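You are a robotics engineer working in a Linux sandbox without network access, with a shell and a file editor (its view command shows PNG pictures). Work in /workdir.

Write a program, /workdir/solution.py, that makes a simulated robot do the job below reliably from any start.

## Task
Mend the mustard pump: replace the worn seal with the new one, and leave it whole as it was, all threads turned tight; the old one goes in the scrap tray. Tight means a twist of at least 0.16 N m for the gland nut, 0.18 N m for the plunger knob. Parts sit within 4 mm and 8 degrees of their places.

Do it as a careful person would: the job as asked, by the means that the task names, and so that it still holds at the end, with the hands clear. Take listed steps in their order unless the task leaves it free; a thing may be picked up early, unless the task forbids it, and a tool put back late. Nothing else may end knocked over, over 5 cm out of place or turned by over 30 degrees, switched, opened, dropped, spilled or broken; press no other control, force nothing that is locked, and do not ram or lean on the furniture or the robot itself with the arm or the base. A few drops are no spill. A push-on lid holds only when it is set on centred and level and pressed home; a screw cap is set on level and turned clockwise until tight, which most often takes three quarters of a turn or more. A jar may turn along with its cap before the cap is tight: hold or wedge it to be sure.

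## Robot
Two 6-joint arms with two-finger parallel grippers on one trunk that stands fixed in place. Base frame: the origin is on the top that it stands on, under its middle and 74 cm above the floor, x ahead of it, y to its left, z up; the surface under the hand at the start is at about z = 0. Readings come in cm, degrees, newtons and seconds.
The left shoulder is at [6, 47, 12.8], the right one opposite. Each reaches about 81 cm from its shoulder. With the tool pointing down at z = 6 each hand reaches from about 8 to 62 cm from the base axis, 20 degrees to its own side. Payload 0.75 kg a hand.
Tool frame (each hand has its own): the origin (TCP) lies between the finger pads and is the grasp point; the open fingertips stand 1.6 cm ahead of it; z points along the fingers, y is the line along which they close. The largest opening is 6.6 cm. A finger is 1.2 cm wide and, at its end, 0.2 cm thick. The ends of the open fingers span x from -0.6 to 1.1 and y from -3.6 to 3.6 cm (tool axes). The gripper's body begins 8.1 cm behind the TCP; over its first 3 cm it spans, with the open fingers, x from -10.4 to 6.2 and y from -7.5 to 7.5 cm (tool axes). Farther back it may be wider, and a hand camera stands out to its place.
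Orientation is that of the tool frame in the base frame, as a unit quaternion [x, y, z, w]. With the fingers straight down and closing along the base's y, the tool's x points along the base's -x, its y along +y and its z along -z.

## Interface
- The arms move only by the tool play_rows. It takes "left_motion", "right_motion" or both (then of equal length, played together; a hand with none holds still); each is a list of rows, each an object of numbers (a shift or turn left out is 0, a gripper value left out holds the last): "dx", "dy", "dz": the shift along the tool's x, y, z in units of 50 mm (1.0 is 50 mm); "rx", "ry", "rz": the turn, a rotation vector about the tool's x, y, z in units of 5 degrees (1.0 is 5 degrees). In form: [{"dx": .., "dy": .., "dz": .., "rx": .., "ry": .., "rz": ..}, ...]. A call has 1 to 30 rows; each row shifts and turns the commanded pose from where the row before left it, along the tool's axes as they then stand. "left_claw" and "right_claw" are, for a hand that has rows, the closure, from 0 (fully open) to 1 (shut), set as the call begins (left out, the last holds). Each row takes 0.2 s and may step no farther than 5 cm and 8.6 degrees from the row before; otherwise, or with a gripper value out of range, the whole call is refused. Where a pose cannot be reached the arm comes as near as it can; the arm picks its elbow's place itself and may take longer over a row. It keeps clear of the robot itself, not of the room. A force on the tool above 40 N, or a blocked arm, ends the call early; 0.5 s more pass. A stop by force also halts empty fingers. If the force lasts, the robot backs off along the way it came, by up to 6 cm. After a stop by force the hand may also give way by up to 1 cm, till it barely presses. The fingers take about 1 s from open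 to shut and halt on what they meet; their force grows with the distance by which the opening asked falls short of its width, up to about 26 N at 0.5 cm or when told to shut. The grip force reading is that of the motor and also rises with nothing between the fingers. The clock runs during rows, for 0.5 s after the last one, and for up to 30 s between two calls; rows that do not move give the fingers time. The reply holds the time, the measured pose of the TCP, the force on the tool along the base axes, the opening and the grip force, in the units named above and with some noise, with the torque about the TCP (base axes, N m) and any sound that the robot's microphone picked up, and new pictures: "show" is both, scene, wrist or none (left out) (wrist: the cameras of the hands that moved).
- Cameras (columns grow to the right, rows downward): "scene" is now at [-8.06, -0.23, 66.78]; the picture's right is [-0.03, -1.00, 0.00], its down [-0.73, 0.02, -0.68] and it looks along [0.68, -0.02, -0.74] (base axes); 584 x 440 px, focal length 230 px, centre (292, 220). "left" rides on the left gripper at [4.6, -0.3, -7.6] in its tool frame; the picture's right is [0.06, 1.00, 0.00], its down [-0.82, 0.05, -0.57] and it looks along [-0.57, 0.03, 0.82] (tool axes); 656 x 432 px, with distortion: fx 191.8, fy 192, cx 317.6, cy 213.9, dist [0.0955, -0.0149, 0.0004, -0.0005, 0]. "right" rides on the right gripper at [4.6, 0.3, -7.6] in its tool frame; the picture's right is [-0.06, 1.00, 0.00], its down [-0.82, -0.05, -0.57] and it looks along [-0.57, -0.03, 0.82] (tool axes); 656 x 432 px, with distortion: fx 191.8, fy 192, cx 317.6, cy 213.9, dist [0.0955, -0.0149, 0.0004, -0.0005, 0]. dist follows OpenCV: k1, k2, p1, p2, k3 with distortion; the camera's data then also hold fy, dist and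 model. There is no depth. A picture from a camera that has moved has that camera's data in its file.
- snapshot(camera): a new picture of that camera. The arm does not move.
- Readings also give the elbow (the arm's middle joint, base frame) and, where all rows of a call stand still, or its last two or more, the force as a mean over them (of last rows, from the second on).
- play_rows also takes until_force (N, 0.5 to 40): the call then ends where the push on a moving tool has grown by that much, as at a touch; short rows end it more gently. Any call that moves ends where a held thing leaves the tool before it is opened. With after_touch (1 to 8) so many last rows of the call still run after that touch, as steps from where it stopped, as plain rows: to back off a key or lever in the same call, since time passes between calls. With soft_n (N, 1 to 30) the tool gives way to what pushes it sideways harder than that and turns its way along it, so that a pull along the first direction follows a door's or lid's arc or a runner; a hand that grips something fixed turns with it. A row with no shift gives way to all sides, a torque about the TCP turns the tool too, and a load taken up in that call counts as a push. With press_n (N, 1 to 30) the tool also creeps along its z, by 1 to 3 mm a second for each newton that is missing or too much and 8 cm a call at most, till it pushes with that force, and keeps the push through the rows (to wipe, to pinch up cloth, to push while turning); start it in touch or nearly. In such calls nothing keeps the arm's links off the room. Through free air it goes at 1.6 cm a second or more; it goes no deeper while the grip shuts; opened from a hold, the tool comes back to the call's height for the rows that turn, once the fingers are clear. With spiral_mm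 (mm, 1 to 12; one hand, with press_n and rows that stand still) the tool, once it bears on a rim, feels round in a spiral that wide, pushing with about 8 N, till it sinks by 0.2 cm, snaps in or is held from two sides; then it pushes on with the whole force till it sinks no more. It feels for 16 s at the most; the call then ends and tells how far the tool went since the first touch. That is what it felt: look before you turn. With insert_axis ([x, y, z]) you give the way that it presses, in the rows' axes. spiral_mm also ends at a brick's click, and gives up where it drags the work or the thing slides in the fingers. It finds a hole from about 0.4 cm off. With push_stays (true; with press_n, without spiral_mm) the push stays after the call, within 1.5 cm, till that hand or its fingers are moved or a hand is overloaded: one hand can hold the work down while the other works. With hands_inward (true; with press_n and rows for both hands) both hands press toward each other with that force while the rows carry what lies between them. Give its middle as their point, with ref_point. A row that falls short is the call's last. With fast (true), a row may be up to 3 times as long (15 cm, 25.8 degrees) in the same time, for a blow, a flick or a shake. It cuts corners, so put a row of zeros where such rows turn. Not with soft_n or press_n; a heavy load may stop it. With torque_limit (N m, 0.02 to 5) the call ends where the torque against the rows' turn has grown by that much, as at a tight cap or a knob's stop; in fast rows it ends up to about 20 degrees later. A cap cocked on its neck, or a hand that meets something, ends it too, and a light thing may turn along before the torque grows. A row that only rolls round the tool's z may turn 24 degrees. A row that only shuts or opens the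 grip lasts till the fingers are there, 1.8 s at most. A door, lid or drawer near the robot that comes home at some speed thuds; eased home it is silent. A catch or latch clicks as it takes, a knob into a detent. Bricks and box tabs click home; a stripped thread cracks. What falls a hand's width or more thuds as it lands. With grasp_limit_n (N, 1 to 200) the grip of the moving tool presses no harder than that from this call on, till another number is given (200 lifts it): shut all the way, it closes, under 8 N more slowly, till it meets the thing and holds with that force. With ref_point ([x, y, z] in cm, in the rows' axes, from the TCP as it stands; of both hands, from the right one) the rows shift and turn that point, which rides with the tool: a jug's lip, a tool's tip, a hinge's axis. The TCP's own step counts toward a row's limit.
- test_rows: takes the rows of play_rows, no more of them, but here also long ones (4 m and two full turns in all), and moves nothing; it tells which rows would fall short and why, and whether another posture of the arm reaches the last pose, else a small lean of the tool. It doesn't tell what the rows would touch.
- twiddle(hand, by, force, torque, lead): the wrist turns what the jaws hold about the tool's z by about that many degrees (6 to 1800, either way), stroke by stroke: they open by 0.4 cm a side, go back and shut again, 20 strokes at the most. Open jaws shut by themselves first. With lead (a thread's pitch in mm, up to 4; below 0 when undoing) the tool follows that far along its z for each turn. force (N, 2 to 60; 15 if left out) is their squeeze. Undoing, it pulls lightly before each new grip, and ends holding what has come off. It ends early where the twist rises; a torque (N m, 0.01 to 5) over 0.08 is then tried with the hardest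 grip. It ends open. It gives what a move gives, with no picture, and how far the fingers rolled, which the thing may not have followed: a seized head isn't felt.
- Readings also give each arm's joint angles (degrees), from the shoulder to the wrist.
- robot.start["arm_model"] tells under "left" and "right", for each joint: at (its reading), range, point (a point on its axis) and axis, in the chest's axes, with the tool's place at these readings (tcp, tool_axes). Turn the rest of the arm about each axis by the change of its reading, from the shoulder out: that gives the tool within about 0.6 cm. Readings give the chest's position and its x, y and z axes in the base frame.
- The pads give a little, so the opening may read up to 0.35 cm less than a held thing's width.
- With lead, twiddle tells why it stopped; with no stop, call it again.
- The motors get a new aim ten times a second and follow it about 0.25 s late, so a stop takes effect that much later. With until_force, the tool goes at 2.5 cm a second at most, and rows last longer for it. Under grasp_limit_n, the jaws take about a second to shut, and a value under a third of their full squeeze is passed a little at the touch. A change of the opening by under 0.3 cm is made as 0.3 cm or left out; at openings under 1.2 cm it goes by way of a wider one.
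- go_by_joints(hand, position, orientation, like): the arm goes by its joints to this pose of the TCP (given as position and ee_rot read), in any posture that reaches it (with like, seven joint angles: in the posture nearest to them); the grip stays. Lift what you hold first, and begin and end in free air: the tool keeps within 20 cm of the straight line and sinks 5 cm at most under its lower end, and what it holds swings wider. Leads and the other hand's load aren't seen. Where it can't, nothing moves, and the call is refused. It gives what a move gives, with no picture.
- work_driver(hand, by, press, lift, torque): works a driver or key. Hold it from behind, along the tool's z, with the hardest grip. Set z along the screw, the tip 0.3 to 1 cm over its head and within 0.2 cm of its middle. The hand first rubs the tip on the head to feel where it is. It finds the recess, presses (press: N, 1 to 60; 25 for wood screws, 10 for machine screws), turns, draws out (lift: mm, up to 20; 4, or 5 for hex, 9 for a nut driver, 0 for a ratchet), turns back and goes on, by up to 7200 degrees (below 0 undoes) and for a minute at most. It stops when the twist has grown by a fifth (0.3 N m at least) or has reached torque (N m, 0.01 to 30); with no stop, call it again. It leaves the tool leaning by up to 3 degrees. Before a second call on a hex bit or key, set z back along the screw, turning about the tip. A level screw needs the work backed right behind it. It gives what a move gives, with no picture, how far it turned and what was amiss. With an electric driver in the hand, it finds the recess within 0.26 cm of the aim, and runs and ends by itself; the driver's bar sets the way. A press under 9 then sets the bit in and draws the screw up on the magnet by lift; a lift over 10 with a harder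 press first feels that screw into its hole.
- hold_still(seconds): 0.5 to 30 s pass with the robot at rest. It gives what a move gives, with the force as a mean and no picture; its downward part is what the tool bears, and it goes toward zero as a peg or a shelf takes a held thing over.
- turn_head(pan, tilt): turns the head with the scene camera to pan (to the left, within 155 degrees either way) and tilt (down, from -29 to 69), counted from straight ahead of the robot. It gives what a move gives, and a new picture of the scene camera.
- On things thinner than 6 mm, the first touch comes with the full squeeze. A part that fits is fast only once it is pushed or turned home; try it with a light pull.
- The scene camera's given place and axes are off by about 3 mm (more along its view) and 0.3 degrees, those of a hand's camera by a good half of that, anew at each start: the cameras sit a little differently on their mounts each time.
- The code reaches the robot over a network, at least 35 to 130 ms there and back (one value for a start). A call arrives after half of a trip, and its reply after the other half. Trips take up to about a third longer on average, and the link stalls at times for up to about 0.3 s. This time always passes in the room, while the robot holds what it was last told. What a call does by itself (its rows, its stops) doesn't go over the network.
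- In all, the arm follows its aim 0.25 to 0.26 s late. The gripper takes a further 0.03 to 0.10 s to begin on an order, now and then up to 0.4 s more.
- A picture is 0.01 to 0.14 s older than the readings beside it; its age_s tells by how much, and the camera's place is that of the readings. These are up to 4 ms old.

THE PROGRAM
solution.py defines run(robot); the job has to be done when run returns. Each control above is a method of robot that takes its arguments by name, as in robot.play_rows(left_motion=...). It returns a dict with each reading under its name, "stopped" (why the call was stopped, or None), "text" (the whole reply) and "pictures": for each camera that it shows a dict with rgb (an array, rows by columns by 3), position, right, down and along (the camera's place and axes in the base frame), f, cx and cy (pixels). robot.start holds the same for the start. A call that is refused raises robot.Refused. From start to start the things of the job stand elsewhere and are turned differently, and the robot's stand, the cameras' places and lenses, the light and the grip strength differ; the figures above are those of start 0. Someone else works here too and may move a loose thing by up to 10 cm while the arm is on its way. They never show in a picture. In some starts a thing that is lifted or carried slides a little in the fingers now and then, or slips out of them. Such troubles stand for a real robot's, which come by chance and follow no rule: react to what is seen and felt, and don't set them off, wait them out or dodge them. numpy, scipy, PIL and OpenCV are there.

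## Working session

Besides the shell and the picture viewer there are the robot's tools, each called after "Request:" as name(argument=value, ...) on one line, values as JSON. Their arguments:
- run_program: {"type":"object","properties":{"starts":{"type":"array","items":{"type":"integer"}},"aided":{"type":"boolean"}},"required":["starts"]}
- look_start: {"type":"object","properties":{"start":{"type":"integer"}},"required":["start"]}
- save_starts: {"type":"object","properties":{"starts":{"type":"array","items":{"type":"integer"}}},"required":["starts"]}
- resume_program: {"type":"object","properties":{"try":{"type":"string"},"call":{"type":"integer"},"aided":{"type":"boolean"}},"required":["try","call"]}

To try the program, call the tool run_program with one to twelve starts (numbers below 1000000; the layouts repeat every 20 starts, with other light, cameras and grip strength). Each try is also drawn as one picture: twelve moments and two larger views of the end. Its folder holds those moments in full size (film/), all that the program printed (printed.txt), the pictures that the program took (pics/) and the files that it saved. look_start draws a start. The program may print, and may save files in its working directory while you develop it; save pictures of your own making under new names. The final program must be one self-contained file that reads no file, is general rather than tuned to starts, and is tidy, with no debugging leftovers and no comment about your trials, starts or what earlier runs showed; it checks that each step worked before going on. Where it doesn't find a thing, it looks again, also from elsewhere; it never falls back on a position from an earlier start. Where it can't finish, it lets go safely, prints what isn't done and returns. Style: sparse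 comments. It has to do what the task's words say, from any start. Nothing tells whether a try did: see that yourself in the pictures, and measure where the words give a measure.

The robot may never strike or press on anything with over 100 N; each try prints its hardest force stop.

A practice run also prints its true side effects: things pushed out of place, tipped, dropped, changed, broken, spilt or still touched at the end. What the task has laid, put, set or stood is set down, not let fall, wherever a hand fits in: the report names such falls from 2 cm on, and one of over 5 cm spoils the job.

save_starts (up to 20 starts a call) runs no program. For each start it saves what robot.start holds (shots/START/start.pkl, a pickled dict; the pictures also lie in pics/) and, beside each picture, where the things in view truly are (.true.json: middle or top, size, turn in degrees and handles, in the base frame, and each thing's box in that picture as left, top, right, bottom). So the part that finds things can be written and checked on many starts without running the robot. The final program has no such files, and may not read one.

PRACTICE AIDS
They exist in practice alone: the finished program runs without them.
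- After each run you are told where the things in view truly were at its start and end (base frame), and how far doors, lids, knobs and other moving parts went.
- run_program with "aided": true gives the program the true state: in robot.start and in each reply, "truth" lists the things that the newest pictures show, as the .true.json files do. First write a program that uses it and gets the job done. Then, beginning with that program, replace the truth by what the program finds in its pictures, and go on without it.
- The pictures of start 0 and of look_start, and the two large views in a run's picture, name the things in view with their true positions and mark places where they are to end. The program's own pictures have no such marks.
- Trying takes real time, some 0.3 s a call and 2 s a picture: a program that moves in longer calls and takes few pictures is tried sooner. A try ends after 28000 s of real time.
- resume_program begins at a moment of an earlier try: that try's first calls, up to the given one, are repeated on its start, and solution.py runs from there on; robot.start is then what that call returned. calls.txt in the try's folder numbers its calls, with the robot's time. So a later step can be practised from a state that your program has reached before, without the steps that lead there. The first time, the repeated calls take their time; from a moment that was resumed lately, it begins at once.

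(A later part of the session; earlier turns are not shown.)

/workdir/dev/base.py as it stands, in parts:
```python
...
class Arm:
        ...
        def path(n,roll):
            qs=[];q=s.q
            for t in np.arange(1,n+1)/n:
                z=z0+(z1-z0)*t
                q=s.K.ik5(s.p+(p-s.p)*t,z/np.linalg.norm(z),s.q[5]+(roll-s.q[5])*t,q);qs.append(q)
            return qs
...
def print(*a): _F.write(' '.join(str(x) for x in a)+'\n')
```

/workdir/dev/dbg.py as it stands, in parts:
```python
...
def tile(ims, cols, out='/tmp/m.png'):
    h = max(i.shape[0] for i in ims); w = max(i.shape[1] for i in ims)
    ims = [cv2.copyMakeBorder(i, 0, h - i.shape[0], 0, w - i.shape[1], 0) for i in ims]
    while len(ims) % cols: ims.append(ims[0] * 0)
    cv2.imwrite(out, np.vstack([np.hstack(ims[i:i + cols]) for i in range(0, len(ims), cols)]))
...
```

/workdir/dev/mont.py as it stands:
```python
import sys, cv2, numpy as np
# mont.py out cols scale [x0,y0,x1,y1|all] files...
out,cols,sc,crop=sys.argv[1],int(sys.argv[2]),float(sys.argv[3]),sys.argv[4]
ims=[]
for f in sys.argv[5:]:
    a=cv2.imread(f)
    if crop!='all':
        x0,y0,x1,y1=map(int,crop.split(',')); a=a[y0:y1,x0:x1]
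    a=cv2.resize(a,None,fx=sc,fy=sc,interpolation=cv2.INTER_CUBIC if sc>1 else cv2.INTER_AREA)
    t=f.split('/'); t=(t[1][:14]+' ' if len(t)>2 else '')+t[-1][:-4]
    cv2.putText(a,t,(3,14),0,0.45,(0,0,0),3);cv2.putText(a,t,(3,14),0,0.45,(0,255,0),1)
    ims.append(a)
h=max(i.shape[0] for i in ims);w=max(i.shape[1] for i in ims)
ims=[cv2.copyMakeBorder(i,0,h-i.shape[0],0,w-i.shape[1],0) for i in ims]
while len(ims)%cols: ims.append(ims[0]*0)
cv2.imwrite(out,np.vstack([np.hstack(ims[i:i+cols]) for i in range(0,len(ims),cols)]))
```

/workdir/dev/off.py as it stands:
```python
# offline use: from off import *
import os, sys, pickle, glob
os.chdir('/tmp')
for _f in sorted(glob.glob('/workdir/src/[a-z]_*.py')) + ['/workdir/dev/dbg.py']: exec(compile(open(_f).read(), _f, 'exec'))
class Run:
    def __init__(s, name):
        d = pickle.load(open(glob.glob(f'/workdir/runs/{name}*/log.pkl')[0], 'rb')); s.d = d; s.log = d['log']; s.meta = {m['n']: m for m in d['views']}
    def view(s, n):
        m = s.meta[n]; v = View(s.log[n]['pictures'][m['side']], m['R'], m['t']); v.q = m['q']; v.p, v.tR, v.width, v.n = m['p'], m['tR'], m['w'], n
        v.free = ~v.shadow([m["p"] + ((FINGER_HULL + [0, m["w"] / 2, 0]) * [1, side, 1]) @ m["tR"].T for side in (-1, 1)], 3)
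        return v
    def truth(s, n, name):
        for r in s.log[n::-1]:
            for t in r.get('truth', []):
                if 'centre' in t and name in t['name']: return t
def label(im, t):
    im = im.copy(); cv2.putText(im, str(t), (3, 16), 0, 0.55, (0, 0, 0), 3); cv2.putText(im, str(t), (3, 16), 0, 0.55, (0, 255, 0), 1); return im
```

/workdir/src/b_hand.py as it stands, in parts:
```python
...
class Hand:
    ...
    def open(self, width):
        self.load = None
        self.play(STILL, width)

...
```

View /tmp/m.png

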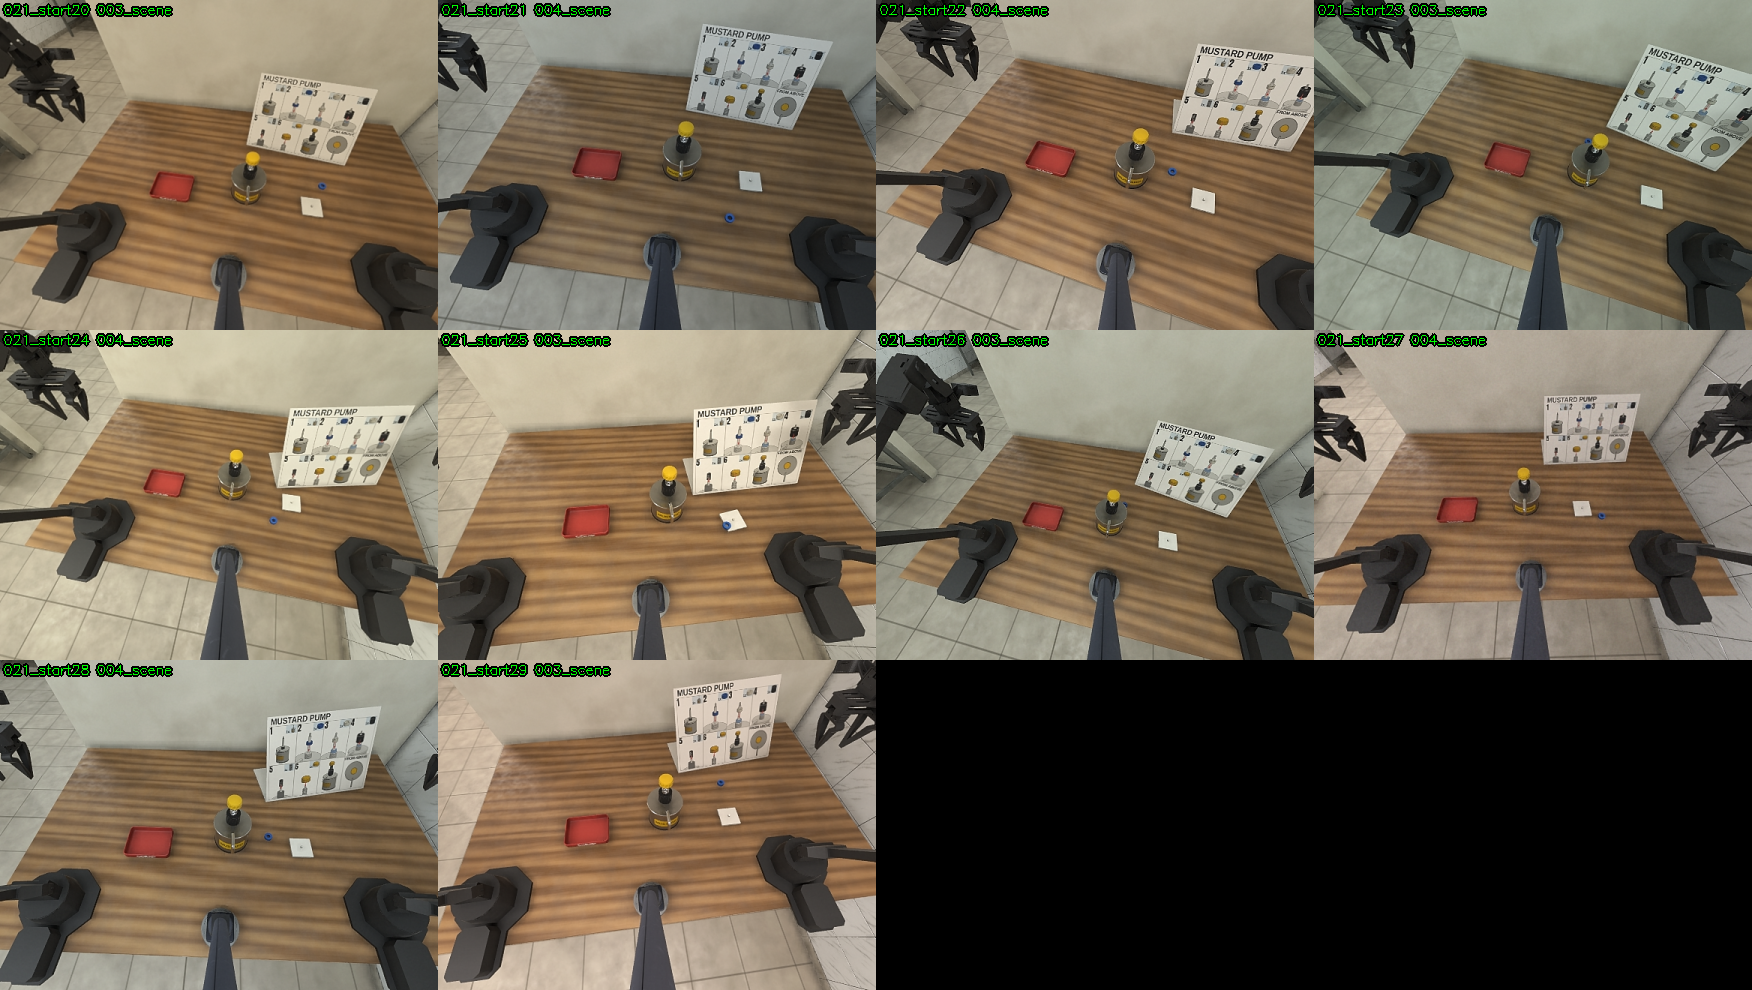

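```bash
cd /workdir && cat runs/023_start22/dbg.txt | cut -c1-200 | tail -n +151 | head -150; python3 - <<'E'
import json,glob
for s in range(20):
    for f in sorted(glob.glob(f'/workdir/shots/{s}/pics/*scene*.true.json')):
        d=json.load(open(f)); print(s,[(t['name'][:5],t['centre'],t['tilt']) for t in d['things'] if 'centre' in t and t['name'] in('new seal','mustard pump','peg board','leaflet')])
E
```

```text
  250 touch to [28.79  1.85 14.35] err [-0.01  0.    0.23] Fz 10.7
  251 touch to [28.77  1.86 14.58] err [-0.01 -0.    0.07] Fz -5.9
 252 t464 open(4.03) ->  p [28.74  1.88 14.65] r 160 w 4.0 Fz -2.7 Tz 0.0
== checkpoint 7 call 253
> install (bush)
 > fetch (left, bush)
  > pick (left, bush)
   255 t470 examine(view255) -> True [at [28.71 16.74  0.59] [0. 0. 1.]] T[29.2, 17.0, 0.6]/0/67.0
   261 t478 close_on([28.71 16.74  0.59], [0. 0. 1.]) ->  [held [0.15 0.   1.22] [ 0. -0.]] T[29.3, 17.0, 0.6]/0/67.0 p [28.9  16.9   1.81] r 141 w 2.43 Fz 1.7 Tz -0.05
 > put_on (bush)
  264 t482 see_load(view264) -> True [held [0.27 0.03 1.2 ] [1. 0.]] T[28.7, 5.9, 22.6]/0/77.0
  264 t482 see_pump(view264) -> Fit([28.79  1.54 -0.03] tilt [ 0. -0.] lv [10.4] share [0.94]) [held [0.27 0.03 1.2 ] [1. 0.]] T[28.7, 5.9, 22.6]/0/77.0
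  270 touch to [28.78  1.8  21.53] err [ 0.05 -0.07 -0.27] Fz 7.0
  271 touch to [28.77  1.8  19.95] err [ 0.04 -0.05 -0.31] Fz 6.8
  272 touch to [28.77  1.81 18.36] err [ 0.01 -0.08 -0.08] Fz 5.7
  273 touch to [28.77  1.82 16.78] err [-0.01 -0.08 -0.11] Fz 4.3
  274 touch to [28.77  1.82 15.2 ] err [-0.03 -0.11  0.44] Fz 6.2
  275 touch to [28.75  1.71 15.65] err [ 0.02 -0.02  0.02] Fz -1.1
 276 t497 open(3.83) ->  p [28.75  1.73 15.68] r 160 w 3.78 Fz -3.5 Tz 0.03
== checkpoint 8 call 277
> install (gland nut)
 > fetch (left, gland nut)
  > pick (left, gland nut)
   279 t504 open(5.81) ->  p [46.37 15.89  9.09] r 167 w 5.79 Fz 0.7 Tz -0.01
   280 t505 examine(view280) -> True [at [46.67 15.46  2.09] [0. 0. 1.]] T[47.1, 16.0, 1.9]/0/-145.0
   286 t512 close_on([46.67 15.46  2.09], [0. 0. 1.]) ->  [held [-0.12 -0.    0.5 ] [0. 0.]] T[47.1, 16.0, 1.9]/0/-145.0 p [46.73 15.37  2.58] r 166 w 4.26 Fz 0.7 Tz -0.03
 > put_on (gland nut)
  289 t517 see_load(view289) -> True [held [-0.05  0.02  0.57] [1. 0.]] T[28.5, 6.1, 24.0]/1/-175.0
  289 t517 see_pump(view289) -> Fit([28.8   1.57 -0.04] tilt [ 0. -0.] lv [10.4] share [0.96]) [held [-0.05  0.02  0.57] [1. 0.]] T[28.5, 6.1, 24.0]/1/-175.0
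  295 touch to [28.82  1.48 22.29] err [ 0.13 -0.07 -0.12] Fz 7.8
  296 touch to [28.82  1.5  20.81] err [ 0.09 -0.08 -0.13] Fz 6.9
  297 touch to [28.82  1.5  19.32] err [ 0.1  -0.03 -0.16] Fz 4.5
  298 touch to [28.81  1.49 17.84] err [-0.03 -0.07 -0.04] Fz 5.0
  299 touch to [28.8   1.51 16.36] err [-0.03 -0.02  0.05] Fz 3.5
  300 touch to [28.81  1.5  14.87] err [-0.   -0.06  0.55] Fz 8.2
  301 touch to [28.81  1.44 15.43] err [ 0.01 -0.02  0.01] Fz -3.9
 302 t533 open(5.61) ->  p [28.8   1.46 15.44] r 160 w 5.63 Fz -2.8 Tz 0.01
 > screw_on (gland nut)
  303 t534 see_pump(view303) -> Fit([28.74  1.45 -0.01] tilt [0.14 0.16] lv [10.4  12.91] share [0.89 0.83]) [lv 12.90] T[29.3, 1.8, 14.6]/0/179.0
  305 t536 close_on([28.78  1.49 14.8 ], [0. 0. 1.]) ->  [held [-0.01  0.    0.48] [-0. -0.]] T[29.3, 1.8, 14.6]/0/179.0 p [28.81  1.48 15.28] r 160 w 4.22 Fz 0.8 Tz 0.0
  306 touch to [28.81  1.48 14.98] err [-0.    0.02  0.27] Fz 6.1
  307 t540 stroke(1) -> reply [held [-0.01  0.    0.48] [-0. -0.]] T[29.3, 1.8, 14.4]/0/-142.0 p [28.81  1.52 15.17] r -160 w 4.22 Fz -1.4 Tz 0.03
  308 t541 open(5.61) ->  p [28.84  1.53 15.14] r -160 w 5.6 Fz 3.2 Tz -0.02
  310 t546 see_pump(view310) -> Fit([28.75  1.45 -0.02] tilt [0.13 0.15] lv [10.4  12.75] share [0.86 0.8 ]) [lv 12.74] T[29.3, 1.8, 14.4]/0/-142.0
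  315 t551 close_on([28.79  1.49 14.64], [0. 0. 1.]) ->  [held [-0.06  0.    0.67] [ 0. -0.]] T[29.3, 1.8, 14.4]/0/-142.0 p [28.81  1.44 15.31] r 160 w 4.32 Fz 2.5 Tz 0.02
  316 touch to [28.81  1.44 15.01] err [-0.    0.01  0.29] Fz 13.6
  317 t555 stroke(1) -> reply [held [-0.06  0.    0.67] [ 0. -0.]] T[29.3, 1.7, 14.3]/0/-101.0 p [28.83  1.45 15.09] r -159 w 4.32 Fz 12.2 Tz 0.08
  318 t557 open(5.61) ->  p [28.83  1.47 15.09] r -159 w 5.6 Fz -1.1 Tz -0.01
  320 t561 see_pump(view320) -> Fit([28.75  1.46 -0.02] tilt [0.1  0.07] lv [10.4  12.57] share [0.87 0.76]) [lv 12.55] T[29.3, 1.7, 14.3]/0/-102.0
  325 t566 close_on([28.77  1.48 14.45], [0. 0. 1.]) ->  [held [0.09 0.   0.84] [0. 0.]] T[29.3, 1.8, 14.3]/0/-101.0 p [28.78  1.57 15.28] r 160 w 4.22 Fz 0.0 Tz 0.04
  326 touch to [28.78  1.57 14.98] err [ 0.   -0.    0.29] Fz 1.6
  327 t571 stroke(1) -> reply [held [0.09 0.   0.84] [0. 0.]] T[29.3, 1.8, 14.1]/0/-58.0 p [28.71  1.56 15.19] r -159 w 4.19 Fz -2.0 Tz 0.02
  328 t572 open(5.61) ->  p [28.99  1.7  15.22] r -160 w 5.6 Fz 0.1 Tz 0.06
  330 t576 see_pump(view330) -> Fit([28.77  1.49  0.  ] tilt [0.1  0.03] lv [10.4  12.36] share [0.87 0.8 ]) [lv 12.36] T[29.3, 1.8, 14.1]/0/-59.0
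  333 t580 close_on([28.8   1.5  14.26], [0. 0. 1.]) ->  [held [-0.09  0.    0.47] [-0. -0.]] T[29.3, 1.8, 14.1]/0/-59.0 p [28.81  1.41 14.73] r 160 w 4.26 Fz 0.2 Tz -0.03
  334 touch to [28.81  1.41 14.43] err [ 0.01 -0.    0.29] Fz 10.6
  335 t584 stroke(1) -> reply [held [-0.09  0.    0.47] [-0. -0.]] T[29.3, 1.8, 13.9]/0/-19.0 p [28.85  1.43 14.52] r -159 w 4.22 Fz 8.2 Tz 0.07
  336 t585 open(5.61) ->  p [28.81  1.39 14.5 ] r -159 w 5.63 Fz 2.3 Tz 0.06
  338 t589 see_pump(view338) -> Fit([28.75  1.44 -0.  ] tilt [0.1  0.12] lv [10.4 12.2] share [0.87 0.7 ]) [lv 12.19] T[29.3, 1.8, 13.9]/0/-19.0
  343 t594 close_on([28.78  1.48 14.09], [0. 0. 1.]) ->  [held [0.14 0.   0.49] [-1. -0.]] T[29.3, 1.8, 13.9]/0/-19.0 p [28.78  1.61 14.58] r 160 w 4.29 Fz -0.5 Tz 0.02
  344 touch to [28.78  1.61 14.28] err [0.01 0.01 0.29] Fz 2.9
  345 t599 stroke(1) -> reply [held [0.14 0.   0.49] [-1. -0.]] T[29.3, 1.8, 13.7]/0/23.0 p [28.7   1.59 14.45] r -159 w 4.29 Fz 0.4 Tz 0.06
  346 t600 open(5.61) ->  p [28.72  1.67 14.48] r -160 w 5.6 Fz -3.7 Tz 0.04
  348 t605 see_pump(view348) -> Fit([28.77  1.46 -0.01] tilt [0.08 0.08] lv [10.4  12.04] share [0.85 0.82]) [lv 12.02] T[29.3, 1.8, 13.7]/0/22.0
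  351 t608 close_on([28.79  1.48 13.92], [0. 0. 1.]) ->  [held [-0.2   0.    0.72] [ 0. -0.]] T[29.3, 1.8, 13.7]/0/22.0 p [28.83  1.28 14.64] r 160 w 4.19 Fz 1.7 Tz -0.03
  352 touch to [28.83  1.28 14.34] err [-0.   -0.01  0.3 ] Fz -0.7
  353 t613 stroke(1) -> reply [held [-0.2   0.    0.72] [ 0. -0.]] T[29.9, 1.6, 13.6]/0/64.0 p [29.47  1.23 14.47] r -160 w 4.19 Fz 0.9 Tz 0.06
  354 t614 open(5.61) ->  p [28.94  1.01 14.36] r -160 w 5.57 Fz -1.3 Tz 0.03
  356 t618 see_pump(view356) -> Fit([29.31  1.33  0.03] tilt [0.08 0.08] lv [10.4  11.82] share [0.88 0.74]) [lv 11.85] T[29.9, 1.6, 13.6]/0/63.0
  358 t621 close_on([29.33  1.35 13.75], [0. 0. 1.]) ->  [held [-0.   -0.    0.58] [-0.  0.]] T[29.9, 1.6, 13.6]/0/63.0 p [29.32  1.35 14.33] r 160 w 4.29 Fz -0.7 Tz 0.02
  359 touch to [29.32  1.35 14.03] err [-0.01 -0.01  0.28] Fz 13.4
   ! 360 play_rows stopped in row 13 (left hand): the torque grew by the amount asked; the commanded pose is now the measured one stopped in row 13 (left hand): the torque grew by the amount asked; th
  360 t625 stroke(1) -> reply [held [-0.   -0.    0.58] [-0.  0.]] T[29.9, 1.6, 13.4]/0/-174.0 p [29.33  1.33 14.08] r -90 w 4.26 Fz 0.4 Tz -0.22
  361 t626 open(5.61) ->  p [29.34  1.35 14.08] r -90 w 5.66 Fz -2.1 Tz -0.01
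== checkpoint 9 call 362
> install (spring)
 > fetch (left, spring)
  > pick (left, spring)
   364 t634 open(3.69) ->  p [14.31 13.27  8.8 ] r -74 w 3.74 Fz 1.1 Tz -0.02
   365 t635 examine(view365) -> True [at [15.3  13.66  1.73] [0. 0. 1.]] T[15.8, 13.9, 2.0]/0/174.0
   368 t640 close_on([15.3  13.66  1.73], [0. 0. 1.]) ->  [held [ 0.28 -0.    0.38] [ 0. -0.]] T[15.8, 13.9, 2.0]/0/174.0 p [15.06 13.5   2.11] r -76 w 2.05 Fz 5.8 Tz -0.03
 > put_on (spring)
  372 t652 see_load(view372) -> True [held [0.14 0.01 0.3 ] [ 0. -0.]] T[29.6, 6.1, 24.3]/1/64.0
  372 t652 see_pump(view372) -> Fit([29.33  1.41 -0.09] tilt [0.05 0.11] lv [10.4  11.85] share [0.97 1.  ]) [held [0.14 0.01 0.3 ] [ 0. -0.]] T[29.6, 6.1, 24.3]/1/64.0
  378 touch to [29.33  1.57 22.03] err [-0.06  0.05 -0.27] Fz 7.9
  379 touch to [29.34  1.56 20.45] err [-0.13  0.15 -0.27] Fz 6.1
  380 touch to [29.34  1.56 18.88] err [-0.15  0.22 -0.37] Fz 4.4
  381 touch to [29.33  1.56 17.3 ] err [-0.11  0.28  0.16] Fz 10.8
  382 touch to [29.22  1.84 17.46] err [ 0. -0. -0.] Fz 8.6
 383 t664 open(3.49) ->  p [29.2   1.89 17.46] r 160 w 3.46 Fz -3.9 Tz -0.02
== checkpoint 10 call 384
> install (plunger knob)
 > fetch (left, plunger knob)
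  > pick (left, plunger knob)
   386 t672 open(5.63) ->  p [36.26 17.74  5.79] r 132 w 5.66 Fz 1.8 Tz -0.02
   387 t672 examine(view387) -> True [at [37.46 17.06  0.52] [0. 0. 1.]] T[38.0, 17.5, 1.1]/0/-143.0
   393 t679 close_on([37.46 17.06  0.52], [0. 0. 1.]) ->  [held [-0.26 -0.    1.2 ] [0. 0.]] T[37.7, 17.4, 1.1]/0/-142.0 p [37.23 16.81  1.72] r 132 w 4.03 Fz 8.2 Tz 0.08
 > put_on (plunger knob)
  396 t684 see_load(view396) -> True [held [-0.27  0.04  1.15] [0. 3.]] T[29.4, 5.7, 23.1]/1/-131.0
  396 t684 see_pump(view396) -> Fit([29.35  1.44 -0.09] tilt [0.04 0.08] lv [10.4  11.85] share [0.95 1.  ]) [held [-0.27  0.04  1.15] [0. 3.]] T[29.4, 5.7, 23.1]/1/-131.0
  402 touch to [29.39  1.16 21.89] err [0.25 0.04 0.62] Fz 12.9
  404 touch to [29.39  1.19 21.9 ] err [-0.03  0.01 -0.12] Fz -5.5
  405 touch to [29.36  1.2  21.77] err [-0.   -0.   -0.01] Fz 17.2
 406 t697 open(5.43) ->  p [29.34  1.21 21.85] r 160 w 5.38 Fz -5.1 Tz -0.01
 > screw_on (plunger knob)
  407 t698 see_pump(view407) -> Fit([29.3   1.36 -0.  ] tilt [0.12 0.02] lv [10.4  11.85 20.08] share [0.9  0.64 0.85]) [lv 20.08] T[29.9, 1.6, 21.1]/0/-129.0
  412 t703 close_on([29.34  1.36 21.08], [0. 0. 1.]) ->  [held [0.04 0.   0.87] [-0.  0.]] T[29.9, 1.6, 21.1]/0/-129.0 p [29.35  1.4  21.94] r 160 w 4.0 Fz 5.7 Tz -0.01
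  413 touch to [29.35  1.4  21.64] err [0.01 0.02 0.29] Fz 9.2
  414 t707 stroke(1) -> reply [held [0.04 0.   0.87] [-0.  0.]] T[29.9, 1.6, 21.0]/0/-88.0 p [29.34  1.42 21.87] r -160 w 4.0 Fz 2.8 Tz 0.06
  415 t708 open(5.43) ->  p [29.35  1.43 21.87] r -160 w 5.38 Fz 5.7 Tz -0.04
  417 t713 see_pump(view417) -> Fit([29.29  1.39 -0.  ] tilt [ 0.14 -0.02] lv [10.4  11.85 19.97] share [0.96 0.73 0.85]) [lv 19.97] T[29.9, 1.6, 21.0]/0/-88.0
  419 t715 close_on([29.35  1.38 20.97], [0. 0. 1.]) ->  [held [-0.06  0.    0.86] [ 0. -0.]] T[29.9, 1.6, 21.0]/0/-88.0 p [29.37  1.33 21.83] r 160 w 4.06 Fz 13.0 Tz -0.01
  420 touch to [29.37  1.33 21.53] err [-0.01 -0.02  0.3 ] Fz 4.9
  421 t719 stroke(1) -> reply [held [-0.06  0.    0.86] [ 0. -0.]] T[29.9, 1.6, 20.9]/0/-50.0 p [29.39  1.34 21.62] r -159 w 4.03 Fz 14.9 Tz 0.05
  422 t721 open(5.43) ->  p [29.4   1.41 21.68] r -159 w 5.44 Fz -7.1 Tz -0.01
  424 t725 see_pump(view424) -> Fit([29.28  1.34 -0.02] tilt [0.14 0.12] lv [10.4  11.85 19.86] share [0.93 0.71 0.86]) [lv 19.84] T[29.9, 1.6, 20.9]/0/-50.0
  427 t728 close_on([29.33  1.38 20.84], [0. 0. 1.]) ->  [held [0.   0.   1.01] [ 0. -0.]] T[29.9, 1.6, 20.9]/0/-50.0 p [29.35  1.39 21.85] r 160 w 4.1 Fz 4.0 Tz -0.03
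  428 touch to [29.35  1.39 21.55] err [0.01 0.01 0.3 ] Fz 7.6
  429 t735 stroke(1) -> reply [held [0.   0.   1.01] [ 0. -0.]] T[29.9, 1.6, 20.8]/0/-9.0 p [29.35  1.41 21.76] r -159 w 4.1 Fz -6.2 Tz 0.06
  430 t736 open(5.43) ->  p [29.2   1.48 21.82] r -160 w 5.41 Fz -2.8 Tz 0.04
  432 t740 see_pump(view432) -> Fit([29.3   1.38 -0.  ] tilt [ 0.1  -0.01] lv [10.4  11.85 19.76] share [0.92 0.77 0.8 ]) [lv 19.76] T[29.9, 1.6, 20.8]/0/-9.0
  437 t746 close_on([29.34  1.38 20.76], [0. 0. 1.]) ->  [held [ 0.02 -0.    1.29] [ 0. -0.]] T[29.9, 1.6, 20.8]/0/-9.0 p [29.33  1.4  22.04] r 160 w 4.0 Fz 4.3 Tz -0.04
  438 touch to [29.33  1.4  21.74] err [-0.   -0.01  0.3 ] Fz 15.9
  439 t750 stroke(1) -> reply [held [ 0.02 -0.    1.29] [ 0. -0.]] T[29.9, 1.6, 20.7]/0/33.0 p [29.32  1.4  21.87] r -159 w 4.0 Fz 5.1 Tz 0.02
  440 t752 open(5.43) ->  p [29.31  1.4  21.98] r -159 w 5.38 Fz -8.3 Tz 0.0
  442 t756 see_pump(view442) -> Fit([29.3   1.37 -0.03] tilt [0.11 0.03] lv [10.4  11.85 19.65] share [0.92 0.75 0.81]) [lv 19.63] T[29.9, 1.6, 20.7]/0/32.0
  446 t760 close_on([29.34  1.38 20.63], [0. 0. 1.]) ->  [held [0.04 0.   0.82] [0. 0.]] T[29.9, 1.6, 20.7]/0/32.0 p [29.34  1.43 21.44] r 160 w 4.06 Fz 5.9 Tz 0.05
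  447 touch to [29.34  1.43 21.14] err [-0.01 -0.    0.3 ] Fz 9.6
  448 t764 stroke(1) -> reply [held [0.04 0.   0.82] [0. 0.]] T[29.9, 1.6, 20.6]/0/72.0 p [29.33  1.42 21.31] r -159 w 4.06 Fz 10.3 Tz 0.0
  449 t767 open(5.43) ->  p [29.3   1.46 21.33] r -159 w 5.47 Fz -7.2 Tz 0.02
  451 t771 see_pump(view451) -> Fit([29.31  1.39 -0.01] tilt [0.07 0.  ] lv [10.4  11.85 19.52] share [0.93 0.64 0.85]) [lv 19.51] T[29.9, 1.6, 20.6]/0/72.0
  455 t775 close_on([29.34  1.39 20.51], [0. 0. 1.]) ->  [held [-0.07  0.    0.6 ] [-0.  0.]] T[29.9, 1.6, 20.6]/0/72.0 p [29.36  1.33 21.1 ] r 160 w 4.1 Fz 0.2 Tz 0.0
  456 touch to [29.36  1.33 20.8 ] err [-0.    0.02  0.28] Fz 8.1
  457 t780 stroke(1) -> reply [held [-0.07  0.    0.6 ] [-0.  0.]] T[29.8, 1.7, 20.5]/0/114.0 p [29.32  1.46 21.08] r -159 w 4.1 Fz -8.4 Tz 0.02
  458 t781 open(5.43) ->  p [29.33  1.48 21.1 ] r -160 w 5.38 Fz -1.7 Tz 0.02
  460 t785 see_pump(view460) -> Fit([29.32  1.38 -0.04] tilt [ 0.07 -0.04] lv [10.4  11.85 19.45] share [0.93 0.79 0.81]) [lv 19.41] T[29.9, 1.6, 20.5]/0/113.0
  462 t788 close_on([29.35  1.37 20.41], [0. 0. 1.]) ->  [held [-0.   -0.    1.03] [0. 0.]] T[29.9, 1.6, 20.5]/0/113.0 p [29.34  1.37 21.43] r 160 w 3.97 Fz 0.7 Tz 0.08
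  463 touch to [29.34  1.37 21.13] err [-0.01  0.01  0.29] Fz 14.3
   ! 464 play_rows stopped in row 14 (left hand): the torque grew by the amount asked; the commanded pose is now the measured one stopped in row 14 (left hand): the torque grew by the amount asked; th
  464 t792 stroke(1) -> reply [held [-0.   -0.    1.03] [0. 0.]] T[29.9, 1.6, 20.4]/0/-160.0 p [29.37  1.39 21.28] r -114 w 3.97 Fz -10.4 Tz -0.37
  465 t794 open(5.43) ->  p [29.34  1.44 21.32] r -113 w 5.38 Fz -7.4 Tz -0.05
0 [('new s', [36.1, -32.2, 0.5], 0), ('musta', [27.3, -3.0, 10.4], 0), ('peg b', [26.5, -27.0, 0.8], 0), ('leafl', [60.4, -23.6, 13.3], 0)]
1 [('new s', [12.9, -19.4, 0.5], 0), ('musta', [27.3, -3.0, 10.4], 0), ('peg b', [26.5, -27.0, 0.8], 0)]
2 [('new s', [34.2, -11.4, 0.5], 0), ('musta', [27.3, 2.0, 10.4], 0), ('peg b', [26.5, -22.0, 0.8], 0), ('leafl', [63.1, -29.5, 13.3], 0)]
3 [('new s', [38.2, -7.8, 0.5], 0), ('musta', [22.3, -8.0, 10.4], 0), ('peg b', [21.5, -32.0, 0.8], 0), ('leafl', [52.4, -36.6, 13.3], 0)]
4 [('new s', [17.8, -15.2, 0.5], 0), ('leafl', [46.3, -34.8, 13.3], 0), ('musta', [27.3, 2.0, 10.4], 0), ('peg b', [26.5, -22.0, 0.8], 0)]
5 [('new s', [20.4, -27.4, 1.3], 0), ('musta', [27.3, -8.0, 10.4], 0), ('leafl', [45.0, -39.1, 13.3], 0), ('peg b', [22.6, -30.3, 0.8], 0)]
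6 [('new s', [34.7, -3.4, 0.5], 0), ('musta', [22.3, 2.0, 10.4], 0), ('leafl', [52.2, -29.9, 13.3], 0), ('peg b', [21.5, -22.0, 0.8], 0)]
7 [('new s', [22.8, -29.5, 0.5], 0), ('musta', [27.3, 2.0, 10.4], 0), ('peg b', [26.5, -22.0, 0.8], 0)]
8 [('new s', [30.5, -16.2, 0.5], 0), ('musta', [27.3, -3.0, 10.4], 0), ('peg b', [26.5, -27.0, 0.8], 0)]
9 [('new s', [42.6, -33.5, 0.5], 0), ('musta', [27.3, -8.0, 10.4], 0), ('peg b', [26.5, -32.0, 0.8], 0)]
10 [('new s', [12.6, -23.9, 0.9], 21), ('musta', [27.3, -3.0, 10.4], 0), ('peg b', [17.1, -23.2, 0.8], 0), ('leafl', [46.8, -42.7, 13.3], 0)]
11 [('new s', [5.2, -16.3, 0.5], 0), ('musta', [27.3, -3.0, 10.4], 0), ('peg b', [26.5, -27.0, 0.8], 0)]
12 [('new s', [32.4, -18.9, 0.5], 0), ('musta', [22.3, -3.0, 10.4], 0), ('peg b', [21.5, -27.0, 0.8], 0), ('leafl', [56.1, -32.7, 13.3], 0)]
13 [('new s', [6.2, -23.8, 0.5], 0), ('musta', [22.3, -8.0, 10.4], 0), ('peg b', [21.5, -32.0, 0.8], 0), ('leafl', [43.1, -46.5, 13.3], 0)]
14 [('new s', [26.4, -28.0, 0.5], 0), ('musta', [27.3, 7.0, 10.4], 0), ('peg b', [26.5, -17.0, 0.8], 0)]
15 [('new s', [15.1, -3.0, 0.5], 0), ('musta', [27.3, 7.0, 10.4], 0), ('peg b', [26.5, -17.0, 0.8], 0)]
16 [('new s', [31.0, -16.7, 0.5], 0), ('musta', [22.3, 2.0, 10.4], 0), ('leafl', [54.9, -29.2, 13.3], 0), ('peg b', [21.5, -22.0, 0.8], 0)]
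17 [('new s', [8.1, -29.2, 0.5], 0), ('leafl', [49.6, -23.2, 13.3], 0), ('musta', [17.3, -3.0, 10.4], 0), ('peg b', [16.5, -27.0, 0.8], 0)]
18 [('new s', [21.3, -18.8, 0.5], 0), ('musta', [22.3, -8.0, 10.4], 0), ('peg b', [21.5, -32.0, 0.8], 0), ('leafl', [56.0, -31.5, 13.3], 0)]
19 [('new s', [6.6, -26.3, 0.5], 0), ('musta', [22.3, 2.0, 10.4], 0), ('peg b', [21.5, -22.0, 0.8], 0), ('leafl', [60.6, -22.3, 13.3], 0)]
```

```bash
cd /workdir && cat > /tmp/v1.py <<'E'
import sys; sys.path.insert(0,'/workdir/dev')
from off import *
r=Run('023')
ims=[]
for n in (81,87,99,105,163,172,181,188,197,203,214,235,264,289,372,396):
    v=r.view(n); ims.append(label(cv2.resize(v.rgb.astype(np.uint8)[90:330,190:450,::-1],None,fx=1.7,fy=1.7,interpolation=cv2.INTER_CUBIC),n))
tile(ims,4)
E
python3 /tmp/v1.py; grep -l "tilt 1[5-8][0-9]" runs/*/dbg.txt runs/*/printed.txt 2>/dev/null; ls runs/020_start3 runs/020_start3/pics | head -80
```

```text
runs/010_start0/dbg.txt
runs/020_start3:
calls.txt
dbg.txt
film
film.png
log.pkl
pics
printed.txt
solution.py

runs/020_start3/pics:
287_right.json
287_right.png
293_right.json
293_right.png
300_right.json
300_right.png
309_right.json
309_right.png
319_right.json
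319_right.png
327_right.json
327_right.png
332_right.json
332_right.png
338_right.json
338_right.png
340_right.json
340_right.png
342_right.json
342_right.png
344_right.json
344_right.png
348_right.json
348_right.png
351_right.json
351_right.png
357_right.json
357_right.png
362_right.json
362_right.png
367_right.json
367_right.png
369_right.json
369_right.png
371_right.json
371_right.png
373_right.json
373_right.png
375_right.json
375_right.png
378_right.json
378_right.png
386_right.json
386_right.png
391_right.json
391_right.png
396_right.json
396_right.png
399_right.json
399_right.png
407_right.json
407_right.png
410_right.json
410_right.png
415_right.json
415_right.png
417_right.json
417_right.png
419_right.json
419_right.png
421_right.json
421_right.png
423_right.json
423_right.png
425_right.json
425_right.png
428_right.json
428_right.png
430_right.json
```

View /tmp/m.png

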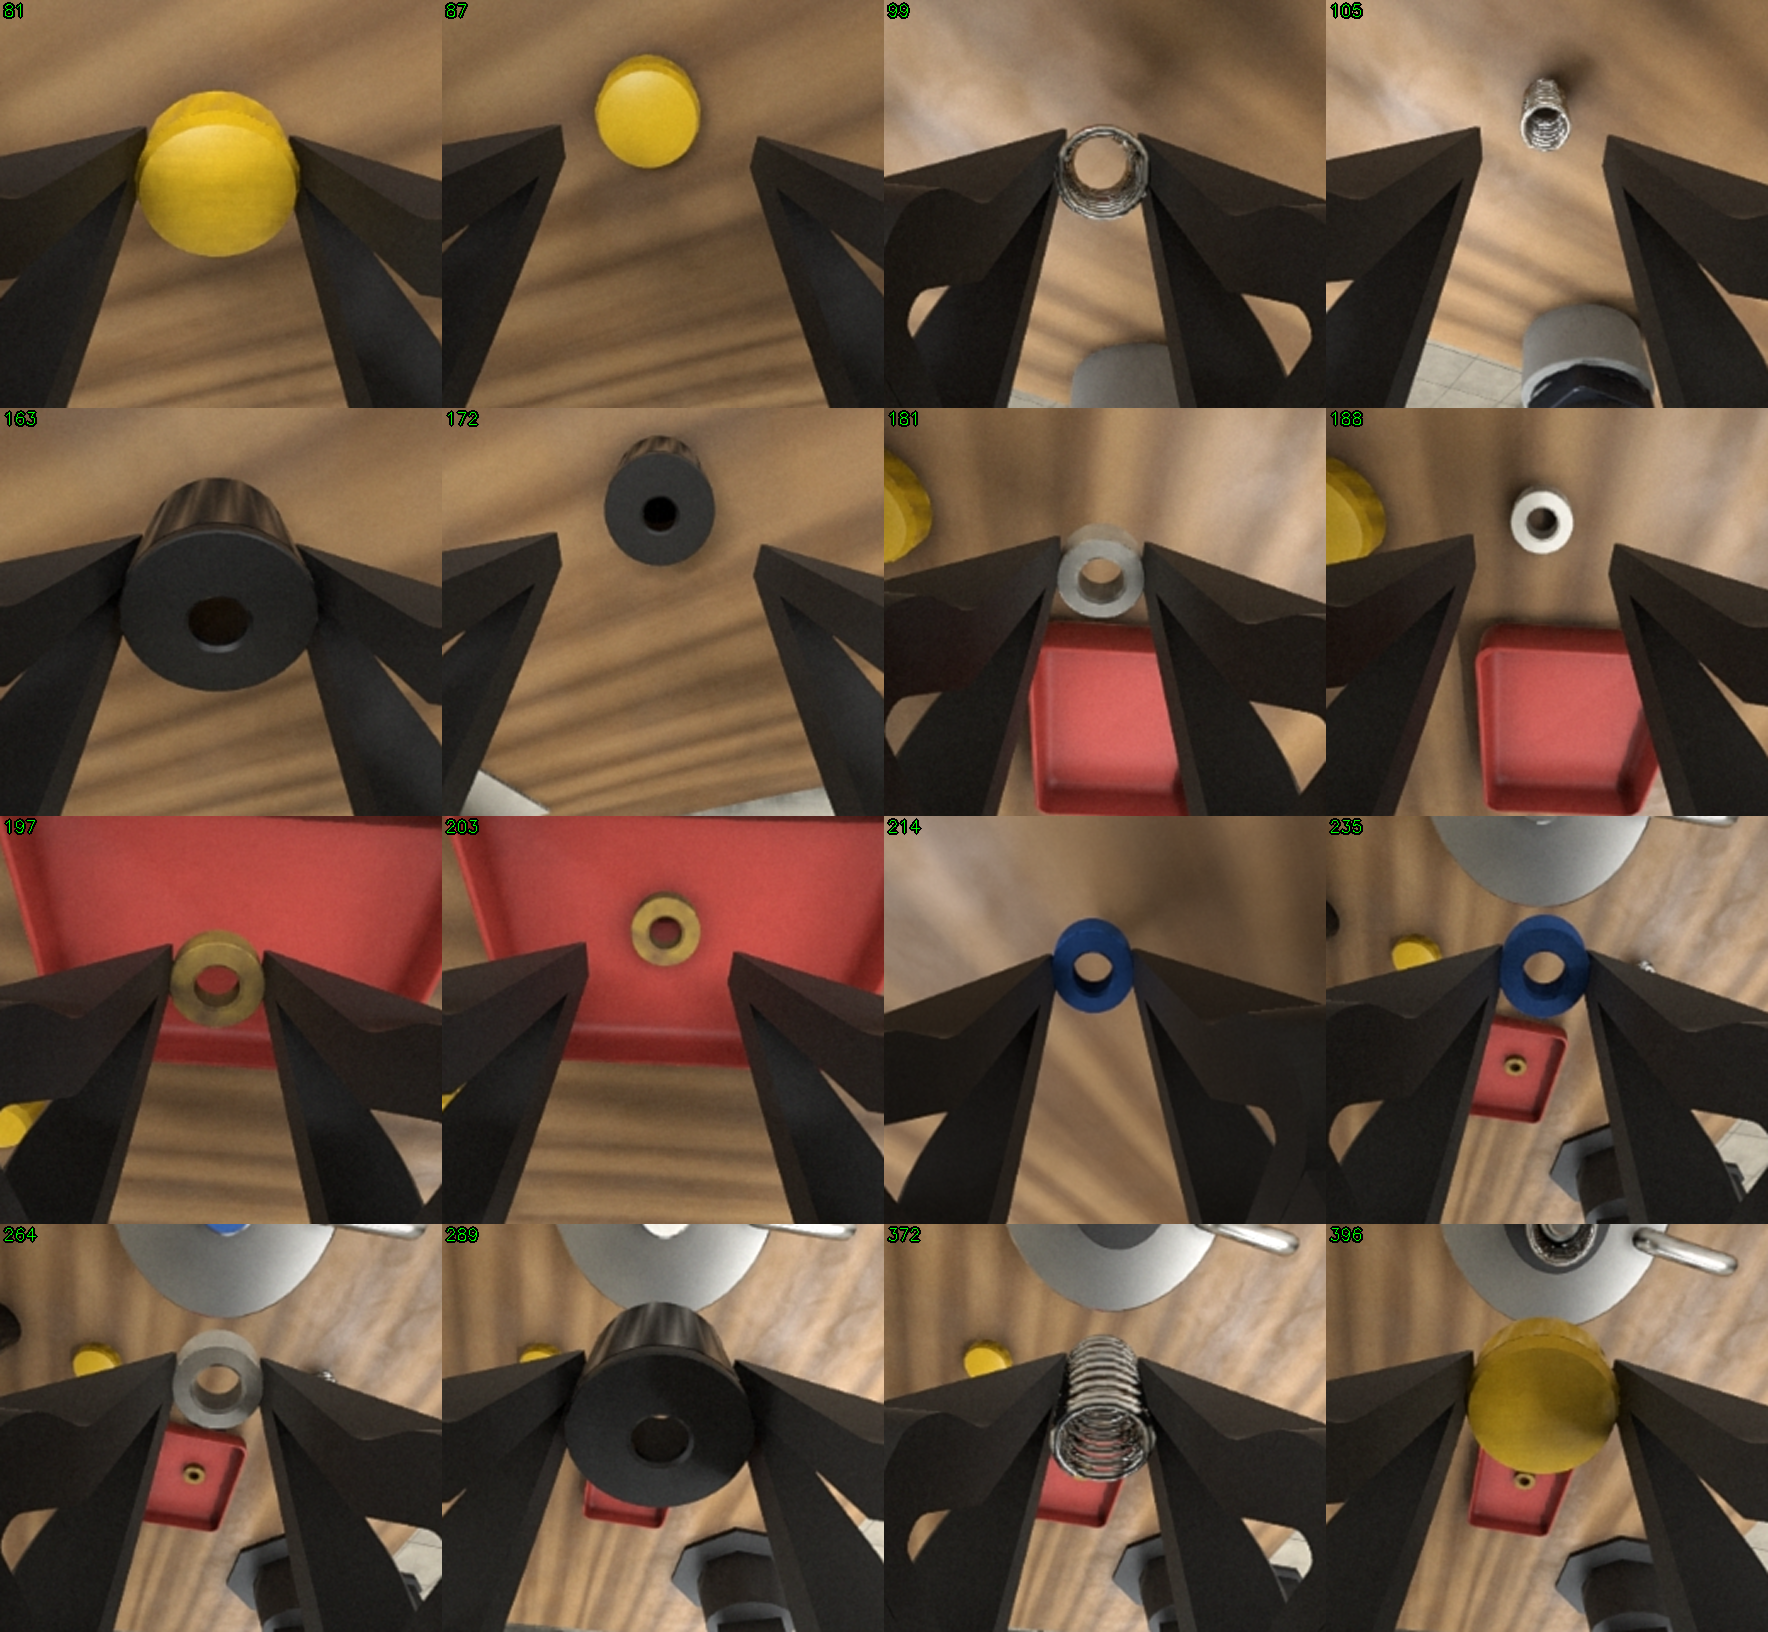

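```bash
cd /workdir && grep -n "tilt 1[5-8][0-9]" runs/010_start0/dbg.txt | head -5; ls runs/010_start0/pics/*.png | tail -12; python3 dev/mont.py /tmp/m.png 3 0.9 all $(ls runs/010_start0/pics/*.png | tail -6); grep -n -i "slip\|left the tool\|leaves" runs/*/dbg.txt | cut -c1-250 | head -20
```

```text
10:       plunger knob [15.6, -22.4, 1.1] yaw -146.0 tilt 180 [0.0, 2.1]
runs/010_start0/pics/113_right.png
runs/010_start0/pics/119_right.png
runs/010_start0/pics/121_right.png
runs/010_start0/pics/122_right.png
runs/010_start0/pics/127_right.png
runs/010_start0/pics/132_right.png
runs/010_start0/pics/133_right.png
runs/010_start0/pics/136_left.png
runs/010_start0/pics/137_left.png
runs/010_start0/pics/147_right.png
runs/010_start0/pics/150_right.png
runs/010_start0/pics/175_right.png
runs/011_start0/dbg.txt:8:   rel [11.79 -8.92 23.19] 180 108.0 0.0 11.8 141.2 stopped in row 4 (right hand): the held thing left the tool; the commanded pose is now the measured one
runs/013_start3/dbg.txt:108:118 r t 190.6 p [25.11 -3.5  23.39] err [-0.06  3.94  1.12] rot [-0.05  0.12  2.03] F [ -5.2 -10.2  -6. ] w 0.0 0.1 stopped in row 5 (right hand): the held thing left the tool; the commanded pose is now the measured one
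runs/013_start3/dbg.txt:130:144 r t 235.0 p [ 12.23 -20.9   16.86] go0 err [ 0.23 -0.9  13.96] rot [-1.22 -0.49 -1.29] F [-0.4 -3.8 -2.9] w 3.07 1.6 stopped in row 4 (right hand): the held thing left the tool; the commanded pose is now the measured o
runs/013_start3/dbg.txt:148:169 r t 275.0 p [ 10.4  -19.27  14.94] turn F [-3.4  1.   1.2] w 2.76 17.1 stopped in row 4 (right hand): the held thing left the tool; the commanded pose is now the measured one
runs/013_start3/dbg.txt:154:175 r t 283.3 p [  9.87 -19.65  14.97] turn F [-2.9  0.  -0.5] w 2.79 12.3 stopped in row 4 (right hand): the held thing left the tool; the commanded pose is now the measured one
runs/017_start3/dbg.txt:6:   ! 10 play_rows stopped in row 8 (right hand): the held thing left the tool; the commanded pose is now the measured one heard: thud | stopped in row 8 (right hand): the held thing left the tool; the commanded pose is now t
```

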